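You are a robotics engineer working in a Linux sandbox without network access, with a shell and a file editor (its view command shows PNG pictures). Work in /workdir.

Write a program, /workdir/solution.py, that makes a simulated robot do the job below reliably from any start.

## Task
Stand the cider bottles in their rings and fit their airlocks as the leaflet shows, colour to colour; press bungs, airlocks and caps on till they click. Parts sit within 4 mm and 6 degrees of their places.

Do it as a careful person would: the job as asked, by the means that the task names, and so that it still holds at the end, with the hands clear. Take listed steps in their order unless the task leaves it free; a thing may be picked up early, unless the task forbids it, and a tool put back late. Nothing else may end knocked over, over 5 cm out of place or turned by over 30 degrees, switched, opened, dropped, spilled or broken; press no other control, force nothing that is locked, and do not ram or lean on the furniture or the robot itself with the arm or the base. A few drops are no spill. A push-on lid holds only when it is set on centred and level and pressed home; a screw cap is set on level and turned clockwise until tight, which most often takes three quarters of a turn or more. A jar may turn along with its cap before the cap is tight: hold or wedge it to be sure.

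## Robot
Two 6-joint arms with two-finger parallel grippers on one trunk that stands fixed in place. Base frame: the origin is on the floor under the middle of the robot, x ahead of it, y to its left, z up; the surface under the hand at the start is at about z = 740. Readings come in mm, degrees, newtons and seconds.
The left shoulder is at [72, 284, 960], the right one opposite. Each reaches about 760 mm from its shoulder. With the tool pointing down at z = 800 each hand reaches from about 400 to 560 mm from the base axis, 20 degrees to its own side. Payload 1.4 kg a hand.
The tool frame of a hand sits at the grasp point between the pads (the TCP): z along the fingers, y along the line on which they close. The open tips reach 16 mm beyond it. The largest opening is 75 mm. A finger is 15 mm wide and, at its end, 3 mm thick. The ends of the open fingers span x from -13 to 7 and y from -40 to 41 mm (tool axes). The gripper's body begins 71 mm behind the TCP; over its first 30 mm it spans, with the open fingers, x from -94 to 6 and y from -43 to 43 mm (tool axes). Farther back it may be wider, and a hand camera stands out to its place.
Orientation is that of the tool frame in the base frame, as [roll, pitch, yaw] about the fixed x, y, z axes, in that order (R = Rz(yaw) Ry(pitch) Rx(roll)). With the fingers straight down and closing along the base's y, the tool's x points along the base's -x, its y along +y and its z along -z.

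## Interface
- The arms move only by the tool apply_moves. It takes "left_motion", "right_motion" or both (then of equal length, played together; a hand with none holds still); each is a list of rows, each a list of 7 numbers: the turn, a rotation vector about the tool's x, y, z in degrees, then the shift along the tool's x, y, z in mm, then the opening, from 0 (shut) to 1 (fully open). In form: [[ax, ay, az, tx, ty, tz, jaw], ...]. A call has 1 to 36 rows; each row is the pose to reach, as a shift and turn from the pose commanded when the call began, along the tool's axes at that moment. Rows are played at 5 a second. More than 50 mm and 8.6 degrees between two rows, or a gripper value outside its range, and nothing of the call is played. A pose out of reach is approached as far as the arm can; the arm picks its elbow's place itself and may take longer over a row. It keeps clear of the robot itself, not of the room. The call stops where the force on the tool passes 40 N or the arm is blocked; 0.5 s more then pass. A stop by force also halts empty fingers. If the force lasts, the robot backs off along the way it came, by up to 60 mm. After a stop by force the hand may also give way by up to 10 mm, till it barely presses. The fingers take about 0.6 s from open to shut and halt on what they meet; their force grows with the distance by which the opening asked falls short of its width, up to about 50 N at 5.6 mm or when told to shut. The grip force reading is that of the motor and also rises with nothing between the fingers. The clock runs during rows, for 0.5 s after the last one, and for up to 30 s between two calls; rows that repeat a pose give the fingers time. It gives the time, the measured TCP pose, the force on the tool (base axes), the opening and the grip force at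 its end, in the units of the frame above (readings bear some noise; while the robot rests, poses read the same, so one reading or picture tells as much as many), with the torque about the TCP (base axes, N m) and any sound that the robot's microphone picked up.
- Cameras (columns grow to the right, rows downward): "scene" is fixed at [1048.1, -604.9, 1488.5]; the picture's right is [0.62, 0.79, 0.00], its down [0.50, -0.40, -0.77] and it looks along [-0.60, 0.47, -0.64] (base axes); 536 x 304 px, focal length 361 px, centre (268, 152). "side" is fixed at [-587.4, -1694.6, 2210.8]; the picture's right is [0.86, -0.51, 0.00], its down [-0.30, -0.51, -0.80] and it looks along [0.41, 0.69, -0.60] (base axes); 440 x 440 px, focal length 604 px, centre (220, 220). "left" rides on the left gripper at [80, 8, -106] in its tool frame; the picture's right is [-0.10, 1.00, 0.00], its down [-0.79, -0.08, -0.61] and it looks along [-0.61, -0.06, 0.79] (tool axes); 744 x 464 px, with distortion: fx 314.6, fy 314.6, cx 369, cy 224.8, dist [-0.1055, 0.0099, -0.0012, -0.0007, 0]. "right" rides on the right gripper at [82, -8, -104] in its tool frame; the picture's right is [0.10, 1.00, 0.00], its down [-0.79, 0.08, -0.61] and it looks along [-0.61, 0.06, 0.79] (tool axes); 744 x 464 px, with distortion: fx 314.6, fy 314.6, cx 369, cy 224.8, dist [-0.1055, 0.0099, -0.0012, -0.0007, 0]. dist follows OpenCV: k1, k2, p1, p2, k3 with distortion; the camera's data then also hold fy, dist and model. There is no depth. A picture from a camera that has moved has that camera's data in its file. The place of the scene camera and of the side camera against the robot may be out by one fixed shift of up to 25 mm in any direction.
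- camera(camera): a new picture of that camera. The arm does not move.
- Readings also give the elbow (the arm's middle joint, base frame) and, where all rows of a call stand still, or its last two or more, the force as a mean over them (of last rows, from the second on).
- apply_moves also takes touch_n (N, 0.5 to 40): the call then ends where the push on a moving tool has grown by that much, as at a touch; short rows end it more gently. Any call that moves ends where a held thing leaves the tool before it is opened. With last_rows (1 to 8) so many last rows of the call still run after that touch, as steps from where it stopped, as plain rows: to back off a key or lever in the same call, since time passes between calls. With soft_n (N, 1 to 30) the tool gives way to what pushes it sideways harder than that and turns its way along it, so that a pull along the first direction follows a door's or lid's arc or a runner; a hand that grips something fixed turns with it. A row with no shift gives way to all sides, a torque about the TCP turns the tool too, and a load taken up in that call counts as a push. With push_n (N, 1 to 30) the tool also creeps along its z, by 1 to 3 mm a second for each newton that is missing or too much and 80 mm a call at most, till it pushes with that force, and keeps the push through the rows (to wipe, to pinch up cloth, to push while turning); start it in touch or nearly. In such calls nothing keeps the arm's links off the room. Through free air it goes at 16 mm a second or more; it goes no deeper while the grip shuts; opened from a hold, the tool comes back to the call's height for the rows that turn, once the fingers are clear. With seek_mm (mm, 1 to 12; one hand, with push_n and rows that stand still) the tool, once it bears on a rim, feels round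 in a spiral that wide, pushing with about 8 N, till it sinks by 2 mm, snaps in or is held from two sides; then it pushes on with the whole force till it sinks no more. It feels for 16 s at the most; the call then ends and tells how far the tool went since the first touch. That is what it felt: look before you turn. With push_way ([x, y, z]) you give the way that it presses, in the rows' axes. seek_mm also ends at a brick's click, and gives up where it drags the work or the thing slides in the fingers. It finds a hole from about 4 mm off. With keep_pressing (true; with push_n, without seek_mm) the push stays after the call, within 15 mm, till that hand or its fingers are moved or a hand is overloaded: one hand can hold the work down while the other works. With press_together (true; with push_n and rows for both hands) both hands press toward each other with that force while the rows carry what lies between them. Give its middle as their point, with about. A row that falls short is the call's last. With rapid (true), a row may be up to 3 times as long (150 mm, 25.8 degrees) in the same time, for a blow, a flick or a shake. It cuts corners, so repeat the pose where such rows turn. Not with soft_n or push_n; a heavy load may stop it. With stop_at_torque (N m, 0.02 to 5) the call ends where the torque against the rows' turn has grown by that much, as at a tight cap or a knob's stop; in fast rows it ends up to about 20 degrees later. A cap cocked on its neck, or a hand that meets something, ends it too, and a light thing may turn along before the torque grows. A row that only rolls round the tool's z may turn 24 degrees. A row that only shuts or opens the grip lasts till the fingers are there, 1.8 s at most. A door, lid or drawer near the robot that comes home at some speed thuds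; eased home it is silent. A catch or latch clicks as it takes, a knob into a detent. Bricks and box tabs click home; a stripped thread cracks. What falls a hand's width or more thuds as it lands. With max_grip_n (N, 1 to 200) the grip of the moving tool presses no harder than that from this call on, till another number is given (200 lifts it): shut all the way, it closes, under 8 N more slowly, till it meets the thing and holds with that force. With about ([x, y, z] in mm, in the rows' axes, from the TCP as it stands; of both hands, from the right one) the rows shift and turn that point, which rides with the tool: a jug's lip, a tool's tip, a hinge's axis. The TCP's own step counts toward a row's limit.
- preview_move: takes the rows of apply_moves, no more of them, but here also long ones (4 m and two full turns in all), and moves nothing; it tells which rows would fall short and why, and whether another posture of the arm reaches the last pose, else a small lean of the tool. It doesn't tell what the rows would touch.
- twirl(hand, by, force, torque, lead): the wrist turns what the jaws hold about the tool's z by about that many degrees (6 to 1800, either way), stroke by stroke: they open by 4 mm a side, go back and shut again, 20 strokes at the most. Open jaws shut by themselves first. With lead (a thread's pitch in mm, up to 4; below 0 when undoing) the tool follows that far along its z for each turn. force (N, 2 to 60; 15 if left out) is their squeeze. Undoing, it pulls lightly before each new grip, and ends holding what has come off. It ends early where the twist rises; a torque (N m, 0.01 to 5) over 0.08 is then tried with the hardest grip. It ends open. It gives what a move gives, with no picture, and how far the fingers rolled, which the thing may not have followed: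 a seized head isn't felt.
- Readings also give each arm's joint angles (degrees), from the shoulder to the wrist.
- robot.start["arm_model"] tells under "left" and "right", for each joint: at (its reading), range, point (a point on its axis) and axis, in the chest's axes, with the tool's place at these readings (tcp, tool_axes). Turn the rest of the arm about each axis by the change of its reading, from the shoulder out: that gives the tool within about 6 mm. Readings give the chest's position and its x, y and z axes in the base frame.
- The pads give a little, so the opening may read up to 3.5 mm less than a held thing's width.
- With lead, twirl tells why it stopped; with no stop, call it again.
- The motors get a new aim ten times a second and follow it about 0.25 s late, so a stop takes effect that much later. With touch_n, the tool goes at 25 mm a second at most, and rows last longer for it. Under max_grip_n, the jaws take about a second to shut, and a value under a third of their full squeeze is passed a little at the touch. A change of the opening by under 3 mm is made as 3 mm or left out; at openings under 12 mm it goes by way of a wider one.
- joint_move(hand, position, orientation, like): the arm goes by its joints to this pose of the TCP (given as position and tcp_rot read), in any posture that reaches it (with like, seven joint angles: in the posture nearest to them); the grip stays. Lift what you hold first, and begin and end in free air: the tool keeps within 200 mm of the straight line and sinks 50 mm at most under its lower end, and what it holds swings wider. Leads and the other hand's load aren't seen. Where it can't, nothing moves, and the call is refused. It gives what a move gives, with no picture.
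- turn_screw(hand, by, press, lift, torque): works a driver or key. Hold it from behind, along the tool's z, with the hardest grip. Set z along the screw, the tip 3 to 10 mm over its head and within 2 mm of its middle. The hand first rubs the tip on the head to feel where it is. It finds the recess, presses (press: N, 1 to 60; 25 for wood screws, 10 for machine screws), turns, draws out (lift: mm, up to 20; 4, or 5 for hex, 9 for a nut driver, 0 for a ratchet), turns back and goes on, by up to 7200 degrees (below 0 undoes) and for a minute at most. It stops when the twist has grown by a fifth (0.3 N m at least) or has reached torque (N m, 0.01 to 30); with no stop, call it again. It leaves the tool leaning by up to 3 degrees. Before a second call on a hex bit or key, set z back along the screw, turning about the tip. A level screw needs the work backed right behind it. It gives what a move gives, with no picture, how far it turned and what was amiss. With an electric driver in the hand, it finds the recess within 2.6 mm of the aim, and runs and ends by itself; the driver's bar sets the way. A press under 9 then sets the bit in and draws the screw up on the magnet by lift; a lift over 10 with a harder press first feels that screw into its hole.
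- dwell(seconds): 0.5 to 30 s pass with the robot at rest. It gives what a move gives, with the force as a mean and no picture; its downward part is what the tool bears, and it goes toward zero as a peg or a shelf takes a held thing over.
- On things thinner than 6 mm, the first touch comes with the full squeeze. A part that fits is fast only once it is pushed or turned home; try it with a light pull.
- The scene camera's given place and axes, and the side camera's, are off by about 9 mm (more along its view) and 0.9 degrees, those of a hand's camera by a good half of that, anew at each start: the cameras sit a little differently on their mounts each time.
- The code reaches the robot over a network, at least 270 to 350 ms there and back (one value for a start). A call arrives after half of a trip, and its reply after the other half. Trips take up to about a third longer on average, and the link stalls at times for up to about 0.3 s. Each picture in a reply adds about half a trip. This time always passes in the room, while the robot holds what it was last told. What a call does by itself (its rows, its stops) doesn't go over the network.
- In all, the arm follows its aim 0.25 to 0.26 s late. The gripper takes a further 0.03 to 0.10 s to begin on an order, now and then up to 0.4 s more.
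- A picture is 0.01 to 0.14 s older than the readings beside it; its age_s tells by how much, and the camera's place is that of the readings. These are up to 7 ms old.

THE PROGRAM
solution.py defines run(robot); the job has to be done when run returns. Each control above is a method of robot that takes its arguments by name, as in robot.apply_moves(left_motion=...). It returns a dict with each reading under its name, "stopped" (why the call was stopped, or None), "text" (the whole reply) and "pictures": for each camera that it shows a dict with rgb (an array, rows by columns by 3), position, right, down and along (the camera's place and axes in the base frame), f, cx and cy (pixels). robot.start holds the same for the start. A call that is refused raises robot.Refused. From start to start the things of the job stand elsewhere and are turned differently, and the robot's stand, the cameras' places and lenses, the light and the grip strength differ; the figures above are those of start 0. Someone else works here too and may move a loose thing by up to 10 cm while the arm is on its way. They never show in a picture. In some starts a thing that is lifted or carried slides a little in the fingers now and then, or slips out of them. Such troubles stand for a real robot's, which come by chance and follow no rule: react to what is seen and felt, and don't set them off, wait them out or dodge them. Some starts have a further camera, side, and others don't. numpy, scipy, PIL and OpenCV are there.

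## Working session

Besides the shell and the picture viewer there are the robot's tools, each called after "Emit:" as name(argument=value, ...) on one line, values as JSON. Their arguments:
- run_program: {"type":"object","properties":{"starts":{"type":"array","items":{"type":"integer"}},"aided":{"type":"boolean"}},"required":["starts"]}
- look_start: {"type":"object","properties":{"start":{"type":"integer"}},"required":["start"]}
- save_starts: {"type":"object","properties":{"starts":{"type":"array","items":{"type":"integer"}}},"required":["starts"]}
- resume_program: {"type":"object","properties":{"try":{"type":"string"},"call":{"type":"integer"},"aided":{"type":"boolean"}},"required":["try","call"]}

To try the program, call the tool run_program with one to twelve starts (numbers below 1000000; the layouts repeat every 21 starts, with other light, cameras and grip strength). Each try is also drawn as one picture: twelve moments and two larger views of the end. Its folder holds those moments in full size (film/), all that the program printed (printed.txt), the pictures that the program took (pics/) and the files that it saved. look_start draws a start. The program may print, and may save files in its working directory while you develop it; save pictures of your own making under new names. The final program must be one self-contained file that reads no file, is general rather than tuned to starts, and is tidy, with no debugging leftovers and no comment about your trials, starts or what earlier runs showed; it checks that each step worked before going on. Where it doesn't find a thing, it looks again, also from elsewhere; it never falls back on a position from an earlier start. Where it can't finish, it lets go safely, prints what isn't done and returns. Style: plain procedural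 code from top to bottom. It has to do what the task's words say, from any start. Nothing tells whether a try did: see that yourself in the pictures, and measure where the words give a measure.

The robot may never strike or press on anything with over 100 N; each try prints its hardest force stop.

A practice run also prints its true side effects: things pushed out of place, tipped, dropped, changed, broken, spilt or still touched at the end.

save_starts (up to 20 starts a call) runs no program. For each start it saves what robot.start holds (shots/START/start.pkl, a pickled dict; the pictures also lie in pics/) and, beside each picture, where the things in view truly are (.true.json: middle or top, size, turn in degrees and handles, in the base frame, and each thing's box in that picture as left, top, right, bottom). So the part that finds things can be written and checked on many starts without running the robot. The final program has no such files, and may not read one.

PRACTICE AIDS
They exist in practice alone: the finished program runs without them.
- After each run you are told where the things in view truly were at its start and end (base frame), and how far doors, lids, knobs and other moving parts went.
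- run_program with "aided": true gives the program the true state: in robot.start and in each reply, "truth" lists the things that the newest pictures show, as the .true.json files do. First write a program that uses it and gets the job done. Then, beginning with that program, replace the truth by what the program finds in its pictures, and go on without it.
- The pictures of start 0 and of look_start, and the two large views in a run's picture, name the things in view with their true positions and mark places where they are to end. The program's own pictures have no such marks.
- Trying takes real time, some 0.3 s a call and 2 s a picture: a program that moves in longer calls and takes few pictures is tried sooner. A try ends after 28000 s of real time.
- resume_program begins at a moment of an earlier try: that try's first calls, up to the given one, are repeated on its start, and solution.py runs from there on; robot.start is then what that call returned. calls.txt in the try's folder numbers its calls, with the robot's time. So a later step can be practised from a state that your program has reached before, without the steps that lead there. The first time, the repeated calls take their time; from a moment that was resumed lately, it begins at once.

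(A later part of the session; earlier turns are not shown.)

```bash
cd /workdir && sleep 1 && cat src/4_plan.py
```

```text
# ---------------------------------------------------------------- collisions

def finger_balls():
    balls = []
    for z in (14.5, 7, 0, -12, -24, -37, -52):
        r = np.interp(z, [-55, -35, -12.7, 14.5], [11.3, 8.3, 3.6, 1.5])
        back = np.interp(z, [-52, -45, -10, 14.5], [-60, -55, -26, -6.5])
        balls += [[x, r, z, r] for x in np.linspace(6 - r, back + r, 3)]
    return np.array(balls)


# The hand as balls (x, y, z, radius) in the tool frame: one finger, then palm, wrist and camera.
FINGER_BALLS = finger_balls()
HAND_BALLS = np.array([[x, y, -86, 17] for x in (-9, -33, -57, -81) for y in (-28, 0, 28)]
                      + [[-86, y, -68, 11] for y in (-32, 0, 32)] + [[-44, y, -118, 30] for y in (-15, 15)]
                      + [[-44, 0, -166, 36], [15, 0, -112, 18], [50, 0, -112, 18], [88, -8, -116, 15], [88, 8, -116, 15]])
TABLE_SLAB = Record(pose=(np.array([0, 0, TABLE - 500]), np.eye(3)), half=np.array([3e3, 3e3, 500]), spare=0)
# The robot's own platform, trunk and shoulders, with the room that it keeps from them.
BODY = [Record(pose=(np.array(centre), np.eye(3)), half=np.array(half), spare=spare) for centre, half, spare in (
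    ((0, 0, 828), (142, 412, 5), 40), ((0, 0, 1200), (40, 400), 50),
    ((60, 300, 950), (60, 120), 14), ((60, -300, 950), (60, 120), 14))]


def solids_of(thing, pose=None, stack=None, spare=4):
    """Boxes (three half sizes) and cylinders (two) that stand for a thing, with the room to spare round them."""
    pose = pose or thing.pose
    if thing.kind == "rack":
        return [Record(pose=compose(pose, (15 * Z, np.eye(3))), half=np.array([90, 30, 15]), spare=0)]
    solids = []
    for k, kind in enumerate(stack or thing.stack):
        for radius, low, high in CYLINDERS[kind]:
            centre = Z * ((SEAT[kind] if k else 0) + (low + high) / 2)
            solids.append(Record(pose=compose(pose, (centre, np.eye(3))), half=np.array([radius, (high - low) / 2]),
                                 spare=spare * (thing.kind == "bottle")))
    return solids


def tray_pose():
    rings = [the("ring", colour).pose[0] for colour in COLOURS]
    span = max((a - b for a in rings for b in rings), key=norm)
    return np.r_[np.mean(rings, axis=0)[:2], TABLE], turn(Z * heading(span))


def scene(*without):
    """Everything that an arm could hit."""
    solids = [TABLE_SLAB]
    if all(the("ring", colour).pose for colour in COLOURS):
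        solids += [Record(pose=tray_pose(), half=np.array(half), spare=0) for half in ([150, 47, 20], [176, 10, 6])]
    if world.leaflet:
        solids.append(Record(pose=world.leaflet[0], half=world.leaflet[1], spare=0))
    for thing in world.things:
        if thing.pose and not thing.holder and thing not in without:
            solids += solids_of(thing)
    return solids


def gaps(points, radii, solids, enough=70):
    """Distance of each ball from the nearest solid."""
    flat, radii = points.reshape(-1, 3), np.broadcast_to(radii, points.shape[:-1]).ravel()
    nearest = np.full(len(flat), float(enough))
    for solid in solids:
        (centre, R), size = solid.pose, norm(solid.half) + solid.spare
        near = np.flatnonzero(flat[:, 2] - radii < centre[2] + size + nearest)
        near = near[norm(flat[near] - centre) - radii[near] < size + nearest[near]]
        local = np.abs((flat[near] - centre) @ R)
        beyond = (np.c_[norm(local[:, :2]), local[:, 2]] if len(solid.half) == 2 else local) - solid.half
        distance = norm(np.maximum(beyond, 0)) + np.minimum(beyond.max(1), 0) - radii[near] - solid.spare
        nearest[near] = np.minimum(nearest[near], distance)
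    return nearest.reshape(points.shape[:-1])


def balls_of(kind, pose):
    """Balls that fill a round thing."""
    balls = []
    for radius, low, high in CYLINDERS[kind]:
        r = min(radius, (high - low) / 2, 12)
        hoop = (radius - r) * level(np.arange(0, 360, 45.0 if radius > r else 360.0))
        balls += [np.r_[pose[0] + pose[1] @ (point + Z * h), r]
                  for h in np.linspace(low + r, high - r, int((high - low) / 30) + 2) for point in hoop]
    return np.array(balls)


def joints_for(arm, p, R):
    """About the joint readings at which the tool truly has these poses."""
    shift, back = invert(foot_error(arm))
    return inverse(arm, shift + p @ back.T, back @ R) - joint_error(arm, HOME)


def freedom(q):
    """Degrees to the nearest joint limit."""
    return np.minimum(q - LIMITS[0], LIMITS[1] - q).min(-1)


def clearance(arm, p, R, width, solids, load=None):
    """Least distance of arm, hand and load from the solids at each tool pose; very low out of reach."""
    q = joints_for(arm, p, R)
    room, fine = np.full(len(p), -99.0), freedom(q) > -1.5
    if fine.any():
        p, R, q, width = p[fine], R[fine], q[fine], np.broadcast_to(width, fine.shape)[fine]
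        balls = np.vstack([FINGER_BALLS, FINGER_BALLS * [1, -1, 1, 1], HAND_BALLS] + ([] if load is None else [load]))
        sides = np.sign(balls[:, 1]) * (np.arange(len(balls)) < 2 * len(FINGER_BALLS))
        centres = balls[:, :3] + (width[:, None] * sides / 2)[..., None] * Y
        ahead = level(q[:, 0])
        pitch = q[:, 1:4].sum(1)[:, None]
        upper, last, out = (np.sin(a) * ahead + np.cos(a) * Z for a in np.radians([q[:, 1:2], pitch, pitch - 90]))
        elbow = arm.base + LINKS[0, 0] * ahead + LINKS[1, 2] * upper
        wrist = p - R @ LINKS[5] - LINKS[3, 2] * last
        motor = wrist + 70 * last + 60 * out
        links = [motor, elbow - 100 * upper, wrist + 37 * last, *np.linspace(elbow, wrist, 7)]
        hand = p[:, None] + centres @ R.transpose(0, 2, 1)
        least = gaps(np.hstack([hand, np.stack(links, 1)]), np.r_[balls[:, 3], 46, [40] * 9], solids).min(1)
        close = norm(hand[..., :2].mean(1) * [1, 0.45]) < 380
        least[close] -= 99 * (gaps(hand[close], balls[:, 3], BODY, 1).min(1) < 0)
        room[fine] = least
    return room


# ---------------------------------------------------------------- paths

# A hand's place: heading, distance and height from its shoulder's axis, azimuth against that heading, tilt and bank.
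PLACE_SCALE = np.array([7, 1, 1, 3, 4, 3.0])


def place_of(arm, pose):
    p, R = pose
    yaw, azimuth, bank = heading(p - arm.base), heading(R[:, 1]) - 90, np.degrees(np.arcsin(R[2, 1]))
    tilt = np.degrees(np.arctan2(R[:, 2] @ level(azimuth), -R[:, 0] @ level(azimuth)))
    return np.array([yaw, norm((p - arm.base)[:2]), p[2], wrap(azimuth - yaw), tilt, bank])


def poses_at(arm, places):
    yaw, distance, height, swing, tilt, bank = np.moveaxis(places, -1, 0)
    p = arm.base * [1, 1, 0] + level(yaw) * distance[..., None] + Z * height[..., None]
    return p, aimed(yaw + swing, tilt, bank)


def own_side(arm, yaw, distance, height, swing, tilt):
    """A place whose angles count outward from the robot's middle."""
    return np.array([arm.side * yaw, distance, height, arm.side * swing, tilt, 0.0])


def parking(arm):
    return own_side(arm, 35, 250, 1100, 0, 28)


def detours(place, upright):
    """A place itself, then places above and behind it, some with the hand turned straight ahead."""
    shifts = np.c_[block((0, -12, 12), (0, -50, -110, -180, -250), (0, 50, 110, 170, 230, 290)), np.zeros((90, 3))]
    turns = [(0, place[4])] if upright else [(0, 22), (0, 45), (place[3] * 0.7, 40)]
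    return np.vstack([place + shifts] + [(place + shifts) * [1, 1, 1, 0, 0, 0] + [0, 0, 0, *t, 0] for t in turns])


def find_path(arm, start, goal, width, solids, load=None, upright=False):
    """Places along a short way from start to goal that keeps well clear of everything; None if there is none."""
    solids = solids + [Record(pose=TABLE_SLAB.pose, half=TABLE_SLAB.half, spare=15)]
    ends = np.array([start, goal])
    end_room = clearance(arm, *poses_at(arm, ends), width, solids, load)
    if end_room[1] < -25:
        return None

    def room_along(a, b):
        """The least room on the way, apart from what has to be put up with near the ends."""
        steps = a + np.linspace(0, 1, int(norm((b - a) * PLACE_SCALE) / 14) + 3)[1:, None] * (b - a)
        excused = (end_room - 1.5 + 0.2 * norm((steps[:, None] - ends) * PLACE_SCALE)).min(1)
        room = clearance(arm, *poses_at(arm, steps), width, solids, load)
        return np.min(room, where=room < excused, initial=70)

    if room_along(start, goal) > 40:
        return ends
    vias = [detours(end, upright) for end in ends]
    rooms = [np.r_[70, clearance(arm, *poses_at(arm, via[1:]), width, solids, load)] for via in vias]
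    known = [np.arange(len(via)) == 0 for via in vias]
    first, last = (norm((via - via[0]) * PLACE_SCALE) + 50 * ~at_end for via, at_end in zip(vias, known))
    lengths = first[:, None] + last + norm((vias[0][:, None] - vias[1]) * PLACE_SCALE)
    order = np.transpose(np.unravel_index(np.argsort(lengths, axis=None), lengths.shape))
    for margin in (40, 22, 10):
        tries = skip = 0
        for pair in order[(rooms[0][order[:, 0]] > margin) & (rooms[1][order[:, 1]] > margin)]:
            for via, room, done, k in zip(vias, rooms, known, pair):
                if not done[k] and min(rooms[0][pair[0]], rooms[1][pair[1]]) > margin:
                    room[k], done[k] = room_along(via[0], via[k]), True
            if min(rooms[0][pair[0]], rooms[1][pair[1]]) > margin and (skip := skip - 1) < 0:
                if room_along(vias[0][pair[0]], vias[1][pair[1]]) > margin:
                    return [start] + [via[k] for via, k in zip(vias, pair) if k] + [goal]
                tries += 1
                skip = tries ** 2 // 100
    return None


# ---------------------------------------------------------------- grasps

# Where each kind is held: height on its axis, how far beyond the TCP that point lies, and the squeeze (N).
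HOLD = {"bottle": (131.5, 4, 40), "bung": (20.5, 10, 14), "airlock": (42, 4, 22), "float": (33, 9, 14),
        "cap": (11, 10, 12)}
GIRTH = {"bottle": 34, "bung": 34, "airlock": 34, "float": 22, "cap": 40}
UPSIDE_DOWN = {"bung": (4, 23), "airlock": (42, 34), "float": (11, 22)}       # height and girth at which to take it
MOUTH = {"bottle": 20, "bung": 145, "airlock": 159, "float": 225, "cap": 225}  # where a foot enters, over the tray
RELEASE = dict(SEAT, float=206)                                               # where that foot is let go
PRESS = {"bung": (26, 19), "airlock": (60, 54), "cap": (14, 22)}                # height pressed at, and the opening
PRESS_GAP = {"bung": 18, "airlock": 42, "cap": 18}                            # where the hand looks first, above that
LEAN = {"bottle": 0.3, "bung": 1.5, "airlock": 3, "float": 1, "cap": 1.5}     # how far a part may lean when set on
HOVER, STANDOFF, EASY, BOTTLE_WEIGHT, HOOK = 14, 65, 8, 4.3, 13


def way_back(R, kind=None):
    """The direction in which a hand draws back from a grasp; from a bottle, so that the label stays in view."""
    return unit(0.55 * R[..., 0] + 0.15 * Z - R[..., 2] if kind == "bottle" else Z - R[..., 2])


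def upright_tilt(axis):
    """The tool's tilt at which this direction of the tool frame points up."""
    return np.degrees(np.arctan2(-axis[..., 0], -axis[..., 2]))


def ground_frame(pose):
    """A level frame at a thing's foot, turned with it if it lies."""
    return pose[0], np.eye(3) if is_standing(pose) else turn(Z * heading(-pose[1][:, 2]))


def grasp_choices(kind, pose, towards, awkward):
    """Columns of: azimuth, tilt, bank, skew of the jaws, height on the thing's axis, girth there, mm short of it."""
    height, girth, tilts = HOLD[kind][0], GIRTH[kind], np.r_[-32:36:4, 36:57:2.0]
    if is_standing(pose):
        if pose[1][2, 2] < 0:
            (height, girth), tilts = UPSIDE_DOWN[kind], tilts[(tilts <= -16) | (tilts >= 42)]
        azimuths, holds = towards + np.arange(-110, 111, 10.0), [(height, girth)]
        banks, skews, shorts = [0], [0], [0, 0.17 * girth, 0.26 * girth][:2 + awkward]
    else:
        azimuths, holds = heading(-pose[1][:, 2]) + np.array([0, 180]), [(height, girth)]
        banks, skews, shorts = [0], [0], [0]
        if awkward and kind == "airlock":
            holds += [(56, girth), (72, girth), (21, 17)]
        if awkward:
            banks, skews = [0, -10, 10, -20, 20, -28, 28], [0, -15, 15, -30, 30, -42, 42]
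    grid = np.meshgrid(azimuths, tilts, banks, skews, np.arange(len(holds)), shorts)
    azimuth, tilt, bank, skew, hold, short = (a.ravel() for a in grid)
    return np.vstack([azimuth + skew, tilt, bank, skew, np.array(holds).T[:, hold], short])


def grasps(arm, thing, pose, solids, awkward=False):
    """The ways to take a thing that are in reach and clear, the best first."""
    kind, towards = thing.kind, heading(pose[0] - arm.base)
    azimuth, tilt, bank, skew, height, girth, short = choices = grasp_choices(kind, pose, towards, awkward)
    R = aimed(azimuth, tilt, bank)
    depth = np.minimum(HOLD[kind][1] + np.abs(bank) / 3.5, 11)
    point = pose[0] + pose[1][:, 2] * height[:, None]
    p = point - R[..., 2] * depth[:, None] - level(azimuth) * short[:, None]
    q = joints_for(arm, p, R)
    keep = (freedom(q) > 2 - awkward) & ((short == 0) | (norm((p - arm.base)[:, :2]) > 560))
    keep &= (np.abs(skew) <= 15) | np.isin(height, (56, 21))
    p, R, point, q = p[keep], R[keep], point[keep], q[keep]
    azimuth, tilt, bank, skew, height, girth, short = choices[:, keep]
    own = solids_of(thing, pose, spare=0)
    above = [solid for solid in solids if solid is not TABLE_SLAB]
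    found = []
    for extra in (20, 9):
        width = np.minimum(girth / np.cos(np.radians(skew)) + 15 * np.abs(np.tan(np.radians(skew))) + extra, 75)
        shut = np.where(skew == 0, girth + 8, width)
        fine = (clearance(arm, p, R, width, [TABLE_SLAB]) > 1) & (clearance(arm, p, R, shut, own) > 0.5)
        room = np.where(fine, 70.0, -99.0)
        for back in (0, 15, 35, STANDOFF):
            ok = room > 1
            way = p[ok] + back * way_back(R[ok], kind)
            room[ok] = np.minimum(room[ok], clearance(arm, way, R[ok], width[ok], above) - back / 15)
        cost = np.abs(wrap(azimuth - towards)) / 60 + np.abs(tilt - (34 if kind == "bottle" else 15)) / 20
        cost += 12 / np.clip(room, 1, 14) + (extra < 20) + 6 / freedom(q) + np.maximum(33 - q[:, 2], 0) / 5
        cost += short / 2 + (bank / 12) ** 2 + (skew / 18) ** 2 + 2 * (girth < GIRTH[kind])
        cost += np.random.default_rng(thing.failures).uniform(-1, 1, len(cost)) * min(thing.failures, 3) / 2
        for k in np.flatnonzero(room > 1):
            square = compose(invert((p[k], R[k])), (point[k], turn(Z * skew[k])))
            found.append(Record(arm=arm, width=width[k], girth=girth[k], cost=cost[k], skew=skew[k],
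                                tool=compose(invert(ground_frame(pose)), (p[k], R[k])),
                                held=compose(square, (pose[0] - point[k], pose[1])), info=choices[:, keep][:, k]))
    return sorted(found, key=lambda grasp: grasp.cost)


def holding(held, foot, R):
    """Tool pose(s) that put a held thing's foot here."""
    return foot - R @ held[0], R


def fitting(arm, kind, held, base, solids, spare=6):
    """The best (cost, tool rotation) with which to fit a held thing to the stack at base; None if there is none."""
    tilt = upright_tilt(held[1][:, 2])
    if not spare - 28 < tilt < 92 - 2 * spare:
        return None
    swing, best_tilt = np.arange(-60, 61, 10.0), 66 if tilt > 58 else 34 if kind == "bottle" else min(tilt, 30)
    azimuth = heading(base - arm.base) + swing
    low, R = holding(held, base + Z * RELEASE[kind], aimed(azimuth, tilt))
    high = low + Z * (MOUTH[kind] + HOVER + 4 - RELEASE[kind])
    room = np.minimum(clearance(arm, low, R, GIRTH[kind] + 20, solids),
                      clearance(arm, high - 30 * level(azimuth), R, GIRTH[kind], solids, balls_of(kind, held)))
    if kind == "cap":
        hooked = holding(held, base + Z * MOUTH[kind], aimed(azimuth, tilt + HOOK))
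        room = np.minimum(room, clearance(arm, *hooked, GIRTH[kind] + 20, solids))
    slack = freedom(joints_for(arm, high, R))
    cost = np.abs(swing) / 40 + 20 / np.clip(room, 1, 25) + 10 / np.maximum(slack, 1) + abs(tilt - best_tilt) / 13
    cost[(room < spare / 2) | (slack < spare)] = np.inf
    return (cost.min(), R[cost.argmin()]) if np.isfinite(cost.min()) else None


def direct_grasps(thing, pose, base, here, there):
    """The grasps with which one hand can both take a thing and fit it, among these solids here and there."""
    found = []
    for arm in world.arms:
        fits = {}
        for grasp in grasps(arm, thing, pose, here) if norm((base - arm.base)[:2]) < 640 else []:
            key = round(upright_tilt(grasp.held[1][:, 2]))
            if grasp.cost > EASY:
                break
            if key not in fits:
                fits[key] = fitting(arm, thing.kind, grasp.held, base, there)
            if fits[key]:
                grasp.cost += fits[key][0]
                found.append(grasp)
    return sorted(found, key=lambda grasp: grasp.cost)


def first_open(thing, options, solids):
    """The first of these grasps to which there is a way from afar."""
    shut = []
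    for grasp in options:
        p, R = compose(ground_frame(thing.pose), grasp.tool)
        if len(shut) < 10 and not any(arm is grasp.arm and norm(angles(R @ other.T)) < 14 for arm, other in shut):
            goal = place_of(grasp.arm, (p + STANDOFF * way_back(R, thing.kind), R))
            if find_path(grasp.arm, parking(grasp.arm), goal, grasp.width, solids) is not None:
                return grasp
            shut.append((grasp.arm, R))
    return None


def any_grasps(thing, solids):
    """The grasps of either hand, with awkward ones if need be; the best first."""
    found = []
    for awkward in (False, True):
        found += [grasp for arm in world.arms for grasp in grasps(arm, thing, thing.pose, solids, awkward)]
        if any(grasp.cost < EASY for grasp in found):
            break
    return sorted(found, key=lambda grasp: grasp.cost)


def any_grasp(thing, solids):
    return first_open(thing, any_grasps(thing, solids), solids)


def pressing(kind, base, solids, handy):
    """The arm, tool pose and opening with which best to press a part home."""
    height, width = PRESS[kind]
    swing, tilt = (a.ravel() for a in np.meshgrid(np.arange(-40, 41, 10.0), np.arange(4, 45, 2.0)))
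    options = []
    for arm in world.arms:
        R = aimed(heading(base - arm.base) + swing, tilt)
        p = base + Z * (SEAT[kind] + height) - R @ ([0, 0, 4] if kind == "airlock" else [4, 0, 14.6])
        slack = freedom(joints_for(arm, p + Z * PRESS_GAP[kind], R))
        room = clearance(arm, p, R, width, solids)
        cost = np.abs(swing) / 20 + tilt / 10 + 20 / np.clip(room, 1, 25) + 8 / np.maximum(slack, 1) + (arm is not handy)
        options += [(cost[k], arm, (p[k], R[k])) for k in np.flatnonzero((room > 4) & (slack > 4))]
    if not options:
        raise Setback("no room to press it")
    return min(options, key=lambda option: option[0])[1:] + (width,)


def vantages(point, azimuth):
    """Arms and tool poses with a clear, close view of a point, looking about along this azimuth; the best first."""
    swing, tilt, back = (a.ravel() for a in np.meshgrid(np.arange(-110, 111, 10.0), (10, 25, 40), (70, 130, 200)))
    solids, options = scene(), []
    for arm in world.arms:
        looking = heading(point - arm.base) + swing
        R = aimed(looking, tilt)
        p = point - R[..., 2] * back[:, None]
        sight = gaps(np.linspace(p + R @ arm.mount[0], point, 12)[:10], 0, solids[1:]).min(0)
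        slack = freedom(joints_for(arm, p, R))
        cost = np.abs(wrap(looking - azimuth)) / 25 + np.abs(swing) / 80 + np.abs(tilt - 25) / 20 + np.abs(back - 120) / 60
        cost += 3 * (sight < 8) + arm.parked
        options += [(cost[k], arm, (p[k], R[k])) for k in np.flatnonzero((clearance(arm, p, R, 75, solids) > 22) & (slack > 4))]
    return [option[1:] for option in sorted(options, key=lambda option: option[0])]


def table_grid():
    """Points on the part of the table over which the things are spread."""
    centre, R = tray_pose()
    spread = (np.array([middle_of(thing) for thing in world.things if thing.pose]) - centre) @ R
    xs, ys = (np.linspace(low, high, int((high - low) / 24) + 2) for low, high in zip(spread.min(0)[:2], spread.max(0)))
    return centre + block(xs, ys, (0,)) @ R.T


def ways_to_rest(thing):
    """The ways to set a held thing down: its lean once it rests, and the tool's tilt, which may fall short of that."""
    upright, ways = upright_tilt(thing.pose[1][:, 2]), []
    for lean in {"bottle": (0,), "cap": (0,), "airlock": (90, -90, 180)}.get(thing.kind, (0, 90, -90, 180)):
        tilt = wrap(upright + lean)
        slack = 26 if thing.kind == "cap" or abs(lean) == 90 else 4
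        near = np.clip(tilt, -26, 50)
        near = tilt + np.clip(near - tilt, -slack, slack) if abs(near - tilt) > 3 else tilt
        if -34 < near < 57:
            ways.append((lean, near, abs(near - tilt) / 8 + {0: 0, 180: 20}.get(lean, 4 * (thing.kind != "airlock"))))
    return ways


def resting_place(arm, thing, base, later, keep_clear=None):
    """Where to put a held thing down so that it is easy to fit: its poses on release and at rest, the tool's rotation."""
    kind, here = thing.kind, scene()
    room = gaps(world.table + 20 * Z, 0, [solid for solid in here + later if solid is not TABLE_SLAB], 120)
    spots, room = world.table[room > 50], room[room > 50]
    shared = np.max([norm((spots - other.base)[:, :2]) for other in world.arms], axis=0) < 500
    fitter = min(world.arms, key=lambda other: norm(base - other.base))
    k, swing = (a.ravel() for a in np.meshgrid(np.arange(len(spots)), np.arange(-100, 101, 20.0)))
    azimuth, outward = heading(spots[k] - arm.base) + swing, (spots[k] - fitter.base) * [1, 1, 0]
    tries = []
    for lean, tilt, effort in ways_to_rest(thing):
        held_lean = tilt - upright_tilt(thing.pose[1][:, 2])
        forth, _, up = resting(kind, 0 * X, 0, held_lean)[0]
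        R = aimed(azimuth, tilt)
        p = holding(thing.pose, spots[k] + forth * level(azimuth) + up * Z, R)[0]
        cost = effort + np.abs(swing) / 80 + 150 / room[k] + shared[k] + np.abs(norm(outward) - 350) / 60
        cost += 8 / np.clip(freedom(joints_for(arm, p, R)), 0.1, 20)
        if abs(lean) == 90:
            cost += 3 * np.maximum(0.3 + np.sign(lean) * (level(azimuth) * unit(outward)).sum(1), 0)
        if keep_clear:
            cost += 9 * (norm((spots[k] - middle_of(keep_clear))[:, :2]) < 230)
        order = np.argsort(cost)[:600]
        fine = clearance(arm, p[order], R[order], GIRTH[kind] + 20, [TABLE_SLAB]) > 0
        for lift in (25, 60):
            fine &= clearance(arm, p[order] + Z * lift, R[order], GIRTH[kind] + 20, here) > 18
        tries += [(cost[j], *(resting(kind, spots[k[j]], azimuth[j], a) for a in (held_lean, lean)), R[j])
                  for j in order[fine][:60:4]]
    if not tries:
        raise Setback("no free place to put it down")
    rated = []
    for cost, released, pose, R in sorted(tries, key=lambda t: t[0]):
        onward = direct_grasps(thing, pose, base, here + later, later)
        rated.append((cost / 2 + (onward[0].cost if onward else 50), released, pose, R))
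        if sum(rating[0] < 50 for rating in rated) >= 4:
            break
    return min(rated, key=lambda rating: rating[0])[1:]
```

```bash
cd /workdir && cat src/5_move.py dev.py
```

```text
# ---------------------------------------------------------------- moving

def ask(control, **arguments):
    """Call one of the robot's controls and count the clicks heard."""
    reply = control(**arguments)
    world.clicks += "snap" in str(reply.get("heard"))
    return reply


def tool_pose(arm):
    return true_pose(arm, read_joints(arm))


def readings_for(arm, pose):
    q = inverse(arm, *compose(invert(foot_error(arm)), pose))
    return q - joint_error(arm, q)


def bearing(arm, q, point):
    """How far the soft joints must be commanded beyond q to push down with 1 N at this point."""
    return -COMPLIANCE * np.degrees(jacobian(arm, q, point)[2]) / 1000


def command_for(arm, pose):
    q = readings_for(arm, pose)
    return q + arm.trim - arm.burden * bearing(arm, q, pose[0])


def within_limits(q):
    """Joint angles that come near q, the shoulder and wrist making up for an elbow that can't straighten."""
    excess = max(LIMITS[0, 2] + 0.3 - q[2], 0)
    return np.clip(q + excess * np.array([0, -0.49, 1, -0.51, 0, 0]), LIMITS[0] + 0.3, LIMITS[1] - 0.3)


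def halted(arm, reason):
    """Count the next rows from where the arm has come to rest."""
    arm.trim = np.zeros(6)
    arm.command = command_for(arm, tool_pose(arm))
    raise Setback(reason)


def play(arm, commands, **options):
    """Send joint commands as rows; a call that is stopped or falls short is a setback."""
    rows, last = [], arm.command
    for q in map(within_limits, commands):
        p, R = compose(invert(forward(arm, last)), forward(arm, q))
        count = int(max(norm(p) / 44, norm(angles(R)) / 7.6)) + 1
        rows += [last + (q - last) * (k + 1) / count for k in range(count)]
        last = q
    for k in range(0, len(rows), 36):
        origin = invert(forward(arm, arm.command))
        steps = [compose(origin, forward(arm, q)) for q in rows[k:k + 36]]
        motion = [[*angles(R).tolist(), *p.tolist(), arm.jaw] for p, R in steps]
        reply = ask(world.robot.apply_moves, **{arm.name + "_motion": motion}, **options)
        take_readings(reply)
        arm.command, arm.parked = rows[k:k + 36][-1], False
        if reply["stopped"] or "out of reach" in reply["text"]:
            halted(arm, reply["stopped"] or "out of reach")


def eased(count):
    return (1 - np.cos(np.pi * np.arange(1, count + 1) / count)) / 2


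def glide(arm, pose, step=10):
    """Go straight to a true pose, so many mm a row."""
    start = tool_pose(arm)
    twist = np.r_[pose[0] - start[0], angles(pose[1] @ start[1].T)]
    count = int(max(norm(twist[:3]) / step, norm(twist[3:]) / 4)) + 2
    play(arm, [command_for(arm, moved(start, twist * share)) for share in eased(count)])


def settle(arm, pose, tolerance, tries=3):
    """Work off what the soft joints fall short of a true pose; its height counts half."""
    for _ in range(tries):
        if norm((tool_pose(arm)[0] - pose[0]) * [1, 1, 0.5]) < tolerance:
            break
        arm.trim = np.clip(arm.trim + 0.7 * (readings_for(arm, pose) - read_joints(arm)), -4, 4)
        play(arm, [command_for(arm, pose)])


def travel(arm, pose, *ignored):
    """Go to a true pose round all that is in the way, the other arm having made room."""
    for other in world.arms:
        if other is not arm and not other.parked and not other.load:
            park(other)
    load = arm.load and balls_of(arm.load.kind, arm.load.pose)
    path = find_path(arm, place_of(arm, tool_pose(arm)), place_of(arm, pose), arm.width, scene(*ignored), load,
                     upright=arm.burden > 0)
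    if path is None:
        raise Setback("no free way")
    follow(arm, path)


def follow(arm, path):
    arm.trim = np.zeros(6)
    for a, b in zip(path, path[1:]):
        p, R = poses_at(arm, np.linspace(a, b, 10))
        rows = max(norm(np.diff(p, axis=0)).sum() / 24, sum(norm(angles(A.T @ B)) for A, B in zip(R, R[1:])) / 4.5)
        places = a + eased(int(rows * (1.4 if arm.burden else 1)) + 3)[:, None] * (b - a)
        play(arm, [command_for(arm, pose) for pose in zip(*poses_at(arm, places))])
        if norm(tool_pose(arm)[0] - p[-1]) > 20:
            halted(arm, "the arm is off its course")


def park(arm):
    """Take an arm up and out of the way."""
    start, goal = place_of(arm, tool_pose(arm)), parking(arm)
    path = find_path(arm, start, goal, arm.width, scene())
    follow(arm, [start, start + [0, -20, 60, 0, 0, 0], goal] if path is None else path)
    arm.parked = True


def set_jaws(arm, width, **options):
    arm.jaw = float(np.clip(width / 75, 0, 1))
    play(arm, [arm.command] * 3, **options)


# ---------------------------------------------------------------- looking

# Places from which a hand surveys the table: heading, distance, height, swing and tilt.
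SURVEY = [(45, 260, 1040, 0, 11), (0, 260, 1040, 0, 11), (-45, 280, 1040, 0, 12), (-40, 420, 1060, 0, 27),
          (-10, 420, 1060, 0, 27), (22, 400, 1060, 0, 25), (0, 380, 1040, -50, 30), (-20, 380, 1040, 50, 30)]
MORE_SURVEY = [(85, 280, 1040, 0, 12), (55, 420, 1060, 0, 27), (70, 380, 1040, 50, 30), (-20, 220, 1040, 0, 10)]


def snapshot(arm):
    return make_view(arm, ask(world.robot.camera, camera=arm.name)["pictures"][arm.name])


def views_from(arm, places):
    views = []
    for place in places:
        travel(arm, poses_at(arm, own_side(arm, *place)))
        views.append(snapshot(arm))
    return views


def survey():
    """Map the table with both hand cameras."""
    views = []
    for arm in sorted(world.arms, key=lambda arm: arm.side * arm.reading[0][1]):
        views.append(snapshot(arm))
        park(arm)
    for arm in world.arms:
        views += views_from(arm, SURVEY)
    map_table(views)
    for arm in world.arms:
        missing = [thing for thing in world.things if not thing.pose]
        if missing:
            more = views_from(arm, MORE_SURVEY)
            for view in more:
                study(view)
            for thing in missing:
                locate(thing, more + views)
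    world.table = table_grid()


def search(thing):
    """Look for a thing from one place after another, nearest first to where it was last seen."""
    last = thing.last_seen
    stations = [(arm, place) for arm in world.arms for place in SURVEY + MORE_SURVEY]
    stations.sort(key=lambda s: norm(poses_at(s[0], own_side(s[0], *s[1]) + [0, 90, 0, 0, 0, 0])[0] - last))
    views = []
    for arm, place in stations:
        views += views_from(arm, [place])
        study(views[-1])
        if len(views) % 2 == 0 and locate(thing, views[::-1]):
            return
    raise Setback("not found")


def forget(thing):
    if thing.pose:
        thing.last_seen = tool_pose(thing.holder)[0] if thing.holder else middle_of(thing)
    thing.pose = thing.holder = thing.seat = None


def look(arm, *wanted):
    """Take a picture and follow all things in it, also those that have moved; try harder for the wanted ones."""
    view = snapshot(arm)
    study(view)
    for thing in world.things:
        if thing.pose and thing.holder in (None, arm) and not thing.seen:
            memory, loose = remember(), not (thing.holder or thing.seat or thing.kind == "ring")
            if thing in wanted:
                loosen(thing, [6, 1.5, 6, 5, 15, 5] if thing.holder else
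                       [6, 6, 0, 0, 0, 0] if is_standing(thing.pose) else [6, 6, 2, 4, 4, 15])
                thing.seen = bool(track(view, thing))
            if not thing.seen:
                restore(memory)
                if loose and outline(view, thing, thing.pose).share > 0.6:
                    thing.seen = locate(thing, [view], middle_of(thing))
                if not thing.seen:
                    restore(memory)
                place_camera(view)
                mark_hidden(view)
    return view


# ======== development wrapper
import pickle as _pk, time as _time, traceback as _tb
_LOG, _TRACE = [], []
def _truth(thing):
    T = [t for t in (world.reply.get("truth") or []) if t["name"].split()[-1] == thing.kind and (thing.colour in ("white", "yellow") or t["name"].startswith(thing.colour))]
    if not T: return ""
    pose = compose(tool_pose(thing.holder), thing.pose) if thing.holder else thing.pose
    if pose is None: return " true%s" % [t["centre"] for t in T]
    c = middle_of(thing, pose); t = min(T, key=lambda t: norm(np.array(t["centre"]) - c))
    return " est%s t%.0f err%s t%s" % (c.round(1), between(pose[1][:, 2], Z), (c - t["centre"]).round(1), t["tilt"])
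def _say(*a): _TRACE.append("%3d %6.1f " % (len(_LOG), world.reply["t"]) + " ".join(map(str, a)))
def _name(t): return t.kind[:3] + "-" + t.colour[0] if hasattr(t, "kind") else t.name if hasattr(t, "name") else ""
_ask = ask
_CAP = [900, 14]
def ask(control, **kw):
    if len(_LOG) >= _CAP[0] or sum("PRINT" in x for x in _TRACE) > _CAP[1]: raise KeyError("dev cap")
    reply = _ask(control, **kw)
    r = dict(reply); world.reply = {**world.reply, **r}
    r["pictures"] = {k: dict(p, rgb=cv2.imencode(".png", np.ascontiguousarray(p["rgb"]), [cv2.IMWRITE_PNG_COMPRESSION, 1])[1]) for k, p in (r.get("pictures") or {}).items()}
    _LOG.append((kw, r))
    if r.get("heard") or r.get("stopped"): _say("   HEARD/STOP", r.get("heard"), r.get("stopped"))
    return reply
def _wrap(name, after=None):
    f = globals()[name]
    def g(*a, **k):
        if not after: _say(name, *[_name(x) for x in a], a[1].info.round() if name == "pick" else "")
        r = f(*a, **k)
        if after: _say("  ", name, after(r, *a))
        return r
    globals()[name] = g
for _n in ("pick", "put_down", "insert", "press", "search", "recover", "survey"): _wrap(_n)
_fits = {}
_fit = fit
def fit(view, thing, reach=None):
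    m = _fit(view, thing, reach); _fits[thing.slot] = m; return m
def _m(t): m = _fits.get(t.slot); return "[%.2f n%d s%.1f]" % (m.score, m.count, m.surprise) if m else "[none]"
_wrap("look", lambda r, arm, *w: " | ".join(_name(t) + ("" if t.seen else " UNSEEN") + _m(t) + _truth(t) for t in w))
_wrap("settle", lambda r, arm, pose, *a: "miss%s trim%s" % ((tool_pose(arm)[0] - pose[0]).round(1), arm.trim.round(1)))
_wrap("dip", lambda r, arm, seat, *a: "%s %s" % (r, (foot_of(arm) - on_axis(seat, MOUTH[arm.load.kind])).round(1)))
_wrap("shows_float", lambda r, v, b: "%s %s" % (r, sample(v.rgb, project(v, on_axis(b, 221) + np.outer([4, 0], unit((b.pose[0] - v.camera[0]) * [1, 1, 0])) - np.outer([0, 25], Z))).round().tolist())); _wrap("find_askew", lambda r, v, t: "%s %s" % (r, _truth(t)))
_wrap("set_jaws", lambda r, arm, *a: "w%.1f f%.1f" % (arm.width, world.reply[arm.name + "_finger_force"]))
_wrap("push_until_click", lambda r, *a: r)
_wrap("locate", lambda r, t, *a: "%s %s %s" % (_name(t), r, _truth(t)))
_print = print
def print(*a): _say("PRINT", *a); _print(*[str(x)[:110] for x in a])
_run = run
def run(robot):
    t0 = _time.process_time(); np.set_printoptions(suppress=True, linewidth=200)
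    start = dict(robot.start, pictures={k: dict(p, rgb=None) for k, p in robot.start["pictures"].items()}); world.reply = robot.start
    try: _run(robot)
    except Exception: _print(_tb.format_exc()[-900:] if 'dev cap' not in _tb.format_exc()[-30:] else 'DEV CAP')
    _print("calls %d pics %d t %.0f cpu %.0f" % (len(_LOG), sum("camera" in k for k, _ in _LOG), world.reply["t"], _time.process_time() - t0))
    open("trace.txt", "w").write("\n".join(_TRACE) + "\n"); _pk.dump((start, _LOG), open("log.pkl", "wb"))
```

```bash
cd /workdir && cat src/6_job.py mock.py both.sh
```

```text
# ---------------------------------------------------------------- taking and putting down

def pick(thing, grasp):
    """Take a thing up, checking by eye that it is still there and by touch that it is held."""
    arm = grasp.arm
    planned = goal = compose(ground_frame(thing.pose), grasp.tool)
    arm.jaw = grasp.width / 75
    travel(arm, (goal[0] + STANDOFF * way_back(goal[1], thing.kind), goal[1]))
    for back in (22, 0):
        loosen(thing, [1, 1, 0, 0, 0, 0])
        view = look(arm, thing)
        if not thing.seen and (back or outline(view, thing, thing.pose).share > 0.5):
            forget(thing)
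            raise Setback("it is not where it was")
        goal = compose(ground_frame(thing.pose), grasp.tool)
        if norm(goal[0] - planned[0]) > 10 or norm(angles(goal[1].T @ planned[1])) > 10:
            raise Setback("it has moved")
        glide(arm, (goal[0] + back * way_back(goal[1], thing.kind), goal[1]))
    settle(arm, goal, 0.9)
    miss = compose(invert(tool_pose(arm)), goal)[0]
    if norm(miss) > 5:
        raise Setback("the fingers did not get round it")
    set_jaws(arm, 0, max_grip_n=HOLD[thing.kind][2])
    if abs(arm.width - grasp.girth + 1) > 6:
        set_jaws(arm, grasp.width)
        raise Setback("the fingers missed it")
    assume(thing, (grasp.held[0] + miss * [1, 0, 1], grasp.held[1]), [1, 0.7, 1, 1.5, 3, 1.5], arm)
    thing.squash = np.clip(1 - (arm.width + 1.5) / grasp.girth, 0, 0.15) * (thing.kind == "bung")
    arm.load, arm.burden, thing.seat = thing, BOTTLE_WEIGHT * (thing.kind == "bottle"), None
    glide(arm, (goal[0] + 35 * Z, goal[1]), 6)
    check_load(arm)


def check_load(arm):
    if arm.width < 6:
        raise Setback("it slipped from the fingers")
    loosen(arm.load, [0.3, 0.1, 0.3, 0.3, 0.7, 0.3])


def carrying(arm, foot, axis, R):
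    """The tool pose, turned about as R, at which the held thing has this foot and axis."""
    return holding(arm.load.pose, foot, aligning(R @ arm.load.pose[1][:, 2], axis) @ R)


def let_go(arm, sigma):
    """Open the fingers where the held thing is and draw back."""
    thing, (p, R) = arm.load, tool_pose(arm)
    assume(thing, compose((p, R), thing.pose), sigma)
    if arm.burden:
        arm.burden, arm.trim = 0.0, np.zeros(6)
        glide(arm, (p, R))
    arm.load = None
    set_jaws(arm, arm.width + 20)
    glide(arm, (p + 30 * way_back(R, thing.kind), R))


def foot_of(arm):
    return compose(tool_pose(arm), arm.load.pose)[0]


def put_down(arm, keep_clear=None):
    """Put the held thing on the table where it is easy to take again."""
    thing = arm.load
    look(arm, thing)
    (foot, attitude), R = resting_place(arm, thing, next_base(thing), future(thing.kind, thing), keep_clear)
    travel(arm, carrying(arm, foot + 25 * Z, attitude[:, 2], R))
    check_load(arm)
    look(arm, thing)
    above = carrying(arm, foot + 6 * Z, attitude[:, 2], R)
    glide(arm, above)
    settle(arm, above, 1.5)
    glide(arm, carrying(arm, foot - 2 * Z, attitude[:, 2], R), 3)
    let_go(arm, [1] * 6)
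    thing.laid_ready = thing.kind != "bottle"
    assume(thing, (foot, attitude), [3, 3, 0.4, 0.3, 0.3, 0] if is_standing((foot, attitude)) else [4, 4, 1, 2, 2, 5])


def relay(thing, keep_clear=None, depth=0):
    """Bring a thing to a handy place, first taking away what is in the way."""
    grasp = any_grasp(thing, scene(thing))
    if grasp:
        pick(thing, grasp)
        return put_down(grasp.arm, keep_clear)
    others = sorted((other for other in loose_things() if other is not thing and other.pose),
                    key=lambda other: norm(middle_of(other) - middle_of(thing)))[:7]
    if depth > 1 or not any_grasp(thing, scene(thing, *others)):
        raise Setback("no hand can get at it")
    for other in others[::-1]:
        rest = [kept for kept in others if kept is not other]
        if any_grasp(thing, scene(thing, *rest)):
            others = rest
    relay(min(others, key=lambda other: any_grasp(other, scene(other)) is None), thing, depth + 1)


# ---------------------------------------------------------------- fitting

def loose_things():
    return [thing for thing in world.things if thing.kind in STEPS and not thing.seat]


def seat_for(thing):
    """The ring or bottle on which a part belongs."""
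    if thing.kind == "float":
        return next(the("bottle", colour) for colour in COLOURS if "float" not in the("bottle", colour).stack)
    return the("ring" if thing.kind == "bottle" else "bottle", thing.colour)


def next_base(thing):
    return the("ring", seat_for(thing).colour).pose[0]


def future(kind, thing):
    """The solids that a part of this kind may have to keep clear of when its turn comes."""
    solids = scene(*[other for other in world.things if other.kind in STEPS])
    for colour in COLOURS:
        stack = STEPS[:STEPS.index(kind) + (colour != seat_for(thing).colour)]
        solids += solids_of(the("bottle", colour), the("ring", colour).pose, stack) if stack else []
    return solids


def take_aim(arm, seat, R):
    """Hover over a seat till the picture shows the held part straight above it."""
    height = MOUTH[arm.load.kind] + HOVER
    for _ in range(3):
        over = carrying(arm, on_axis(seat, height), Z, R)
        glide(arm, over)
        check_load(arm)
        look(arm, arm.load, seat)
        if norm(carrying(arm, on_axis(seat, height), Z, R)[0] - over[0]) < 3:
            break
    if not arm.load.seen:
        raise Setback("the held part is not seen")


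def dip(arm, seat, R, dodge):
    """Lower the held part a little way into its seat's mouth; tells whether it entered."""
    mouth = on_axis(seat, MOUTH[arm.load.kind]) + dodge
    close = carrying(arm, mouth + 4 * Z, Z, R)
    glide(arm, close, 5)
    settle(arm, close, 1.0 if arm.load.kind == "float" else 0.6, 5)
    play(arm, [command_for(arm, carrying(arm, mouth - Z * depth, Z, R)) for depth in (0.5, 5)])
    return (mouth - foot_of(arm))[2] > 2


def insert(arm, seat):
    """Set the held part on its seat, aiming by eye and trying afresh where it lands on the rim."""
    thing = arm.load
    kind = thing.kind
    look(arm, thing)
    way = fitting(arm, kind, thing.pose, seat.pose[0], scene(), 2)
    if way is None:
        raise Setback("it lies badly in the fingers")
    R = way[1]
    ahead, left = level(heading(R[:, 1]) - np.array([90, 0]))
    travel(arm, carrying(arm, on_axis(seat, MOUTH[kind] + HOVER) - 30 * ahead, Z, R))
    check_load(arm)
    loosen(seat, [0.7, 0.7, 0, 0, 0, 0])
    look(arm, thing, seat)
    for forth, across in ((0, 0), (0, 0), (-1, 0), (1, 0), (0, 1), (0, -1), (-2, 0), (2, 0)):
        take_aim(arm, seat, R)
        dodge = (forth * ahead + across * left) * (2.5 if kind in ("bottle", "float") else 1.3)
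        if dip(arm, seat, R, dodge):
            glide(arm, carrying(arm, on_axis(seat, RELEASE[kind] - 1) + dodge / 2, Z, R), 3)
            loosen(thing, [1.5, 0.3, 1.5, 1, 4, 1])
            look(arm, thing, seat)
            if (foot_of(arm) - on_axis(seat, RELEASE[kind]))[2] < (MOUTH[kind] - RELEASE[kind]) / 2:
                let_go(arm, [1] * 6)
                thing.seat = seat
                assume(thing, (on_axis(seat, SEAT[kind]), np.eye(3)), [1.5, 1.5, 1, *[LEAN[kind]] * 2, 0])
                return
    raise Setback("it does not go in")


def push_until_click(arm, lever):
    """Push down ever harder at this point of the tool, holding it steady sideways, then ease off."""
    clicks, start, (p, R) = world.clicks, arm.command, arm.reading
    point = p + R @ lever
    J = jacobian(arm, read_joints(arm), point)
    push, steer = bearing(arm, read_joints(arm), point), np.zeros(6)
    for force in np.arange(3, 43, 3):
        play(arm, [start + push * (force - 1.5) + steer, start + push * force + steer])
        if world.clicks > clicks:
            break
        now = arm.reading
        drift = np.r_[(point - now[0] - now[1] @ lever) * [1, 1, 0], angles(R @ now[1].T) / 2]
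        steer += 0.7 * np.linalg.lstsq(J, drift, rcond=None)[0]
    play(arm, [start + (arm.command - start) * share for share in np.linspace(0.9, 0, 8)])
    return world.clicks > clicks


def press(thing, handy):
    """Press a part that sits on its stack till it clicks."""
    kind, bottle = thing.kind, thing.seat
    arm, (p, R), width = pressing(kind, bottle.pose[0], scene(thing, bottle), handy)
    offset = p - bottle.pose[0] - Z * SEAT[kind]
    arm.jaw = width / 75
    travel(arm, (p + Z * PRESS_GAP[kind], R))
    view = look(arm, thing, bottle)
    if not thing.seen and not find_askew(view, thing):
        forget(thing)
        raise Setback("it is not on its bottle")
    if norm(thing.pose[0] - on_axis(bottle, SEAT[kind])) > 6 or between(thing.pose[1][:, 2], Z) > 12:
        thing.seat = None
        raise Setback("it sits askew")
    lean = aligning(Z, thing.pose[1][:, 2])
    goal = compose((thing.pose[0], lean), (offset + Z * 4 * (kind != "airlock"), R))
    glide(arm, goal, 6)
    settle(arm, goal, 1.0)
    if kind == "airlock":
        set_jaws(arm, 0, max_grip_n=35)
    glide(arm, (on_axis(bottle, SEAT[kind]) + offset, R), 2)
    clicked = push_until_click(arm, R.T @ (Z * PRESS[kind][0] - offset))
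    if kind == "airlock":
        set_jaws(arm, width)
    glide(arm, (p + Z * PRESS_GAP[kind], R))
    loosen(bottle, [0.7, 0.7, 0, 0, 0, 0])
    if not clicked:
        raise Setback("no click")


def confirm(thing, arm):
    """Make sure that a part which has been set on its seat is home, and count it to its stack."""
    if thing.kind in PRESS:
        press(thing, arm)
    elif thing.kind == "bottle":
        look(arm, thing)
        if not thing.seen or norm((thing.pose[0] - thing.seat.pose[0])[:2]) > 5:
            forget(thing)
            raise Setback("it does not stand in its ring")
    elif not shows_float(look(arm, thing.seat), thing.seat):
        forget(thing)
        raise Setback("it is not in its cup")
    if thing.kind != "bottle":
        thing.seat.stack.append(thing.kind)
        thing.pose = None
    thing.fitted = True


# ---------------------------------------------------------------- the job

def endangered():
    """A loose part that would be hard to get at once the bottles and their fittings stand in its way."""
    for thing in loose_things():
        if thing.pose and thing.failures < 4 and norm(thing.pose[0] - thing.safe_at) > 5:
            later = any_grasp(thing, future(thing.kind, thing))
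            now = later and later.cost > 6 and any_grasp(thing, scene(thing))
            if not later or (now and now.cost < later.cost - 3):
                return thing
            thing.safe_at = thing.pose[0]


def advance(thing):
    """Take the next step with this part."""
    if thing.seat:
        return confirm(thing, min(world.arms, key=lambda arm: arm.parked))
    if not thing.pose:
        return search(thing)
    seat, solids = seat_for(thing), scene(thing)
    grasp = first_open(thing, direct_grasps(thing, thing.pose, seat.pose[0], solids, solids), solids)
    if grasp:
        pick(thing, grasp)
        insert(grasp.arm, seat)
    else:
        relay(thing)


def recover():
    """After a setback, note what has left the fingers and lift the working hand clear."""
    for arm in world.arms:
        if not arm.parked:
            if arm.load and arm.width < 6:
                forget(arm.load)
                arm.load, arm.burden, arm.trim = None, 0.0, np.zeros(6)
            if not arm.load and arm.jaw == 0:
                set_jaws(arm, arm.width + 20)
            p, R = tool_pose(arm)
            if clearance(arm, p[None], R[None], arm.width, scene())[0] < 15:
                glide(arm, (p + 30 * way_back(R), R))


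def attempt(step, thing):
    """Do a step with a thing; a setback counts against that thing."""
    try:
        step(thing)
    except (Setback, world.robot.Refused) as setback:
        print(f"{thing.colour} {thing.kind}: {setback}")
        thing.failures += 1
        try:
            recover()
        except (Setback, world.robot.Refused) as setback:
            print(f"drawing back: {setback}")


def next_part(kind):
    """The part of this kind to go on with: one that is under way or laid ready, else the one farthest off."""
    parts = [thing for thing in world.things if thing.kind == kind and not thing.fitted]
    return min(parts, default=None, key=lambda thing: (
        not thing.seat, thing.failures // 2, thing.pose is None, not thing.laid_ready,
        -min(norm((thing.pose[0] - arm.base)[:2]) for arm in world.arms) if thing.pose else 0))


def do_step(kind):
    """Fit all three parts of one kind; tells whether that worked."""
    for _ in range(60):
        thing = next_part(kind)
        if thing is None or thing.failures > 8:
            return thing is None
        stray = [arm.load for arm in world.arms if arm.load]
        risky = None if stray or thing.seat else endangered()
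        if stray:
            attempt(lambda held: put_down(held.holder), stray[0])
        elif risky:
            attempt(relay, risky)
        else:
            attempt(advance, thing)
    return False


def run(robot):
    new_world(robot)
    survey()
    for kind in STEPS:
        if not do_step(kind):
            break
    for arm in world.arms:
        if arm.load:
            attempt(lambda held: put_down(held.holder), arm.load)
        park(arm)
    undone = [f"{thing.colour} {thing.kind}" for thing in world.things if thing.kind in STEPS and not thing.fitted]
    print("Not fitted: " + ", ".join(undone) if undone else "All three bottles are fitted.")
from off import *
import traceback, top
from scipy.spatial.transform import Rotation as Ro
class Refused(Exception): pass
def mock_run(i,verbose=False):
    global look,survey,search,play
    survey_world(i); rb=world.robot
    arms,things,cov,leaf=pickle.load(open(f'/workdir/maps/{i}.pkl','rb'))
    stats=Record(calls=0,rows=0,pics=0,log=[],worst=99)
    def set_reply(arm,q):
        arm.reading=forward(arm,q)
    def m_play(arm,commands,**o):
        c=np.array(commands); over=max(norm(forward(arm,x)[0]-forward(arm,within_limits(x))[0]) for x in c)
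        if over>4 and not stats.pressing: stats.log.append(f'LIMIT{over:.0f}')
        q=within_limits(c[-1]); arm.command=q; arm.parked=False; stats.calls+=1; stats.rows+=len(c)
        set_reply(arm,q+arm.burden*bearing(arm,q,forward(arm,q)[0]))
        arm.width=arm.jaw*75 if arm.jaw else stats.girth
    stats.pressing=False; stats.girth=34
    def m_look(arm,*w):
        stats.pics+=1
        for t in w: t.seen=True
    def m_survey():
        for a,b in zip(world.arms,arms): a.errors=b.errors
        for arm in world.arms: park(arm)
        for a,b in zip(world.things,things): a.pose=b.pose
        for k,c,p,R in true_things(util.truth(i)):
            if k in('cap','bottle') and the(k,c).pose is None: the(k,c).pose=(p,R)
        world.leaflet=leaf; world.table=table_grid()
    def m_push(arm,lever): stats.calls+=8; stats.rows+=24; return True
    G=globals(); import off
    o_pick,o_put=ORIG['pick'],ORIG['put_down']
    def m_pick(t,g):
        stats.girth=g.girth; stats.log.append(f'{t.kind[:3]}-{t.colour[0]}:{g.arm.name[0]}{g.info[1]:.0f}'+(f'b{g.info[2]:.0f}s{g.info[3]:.0f}h{g.info[4]:.0f}' if g.info[2] or g.info[3] or g.girth==17 else '')+(f'(c{g.cost:.0f})' if g.cost>6 else '')); o_pick(t,g)
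    def m_put(a,k=None):
        stats.log[-1]+='>'
        if len(stats.log)>3 and len(set(stats.log[-3:]))==1:
            pickle.dump((world.arms,world.things,world.cov,world.leaflet,world.table),open(f'/tmp/loop{i}.pkl','wb')); util.sheet([top.top_view()],f'view/loop{i}.png',1); raise KeyboardInterrupt
        o_put(a,k)
    def m_path(arm,a,b,w,S,load=None,upright=False):
        r=ORIG['find_path'](arm,a,b,w,S,load,upright)
        if r is None and not np.allclose(a,parking(arm)):
            stats.log.append(f'NOPATH{a.round()}{b.round()}{clearance(arm,*poses_at(arm,np.array([a,b])),w,S,load).round()}'); pickle.dump((arm,a,b,w,S,load,upright),open(f'/tmp/path{i}.pkl','wb')); raise KeyboardInterrupt
        return r
    off.find_path=m_path
    def m_print(*a): stats.log.append('['+' '.join(map(str,a))+']')
    off.__dict__.update(play=m_play,shows_float=lambda *a:True,look=m_look,survey=m_survey,push_until_click=m_push,pick=m_pick,put_down=m_put,print=m_print)
    t0=time.time()
    try: off.run(rb)
    except KeyboardInterrupt: pass
    except Exception: traceback.print_exc()
    print(f'L{i}',' '.join(stats.log[:70]).replace('[All three bottles are fitted.]','OK'),f'| {stats.calls}c {stats.rows}r {stats.pics}p {time.time()-t0:.0f}s',flush=True)
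ORIG=dict(find_path=find_path,pick=pick,put_down=put_down)
for i in map(int,sys.argv[1:]): mock_run(i)
export OMP_NUM_THREADS=1 OPENBLAS_NUM_THREADS=1; python $1 0 1 2 3 4 5 6 7 8 9 10 > o1 2>&1 & python $1 11 12 13 14 15 16 17 18 19 20 >o2 2>&1; wait; cat o1 o2
```

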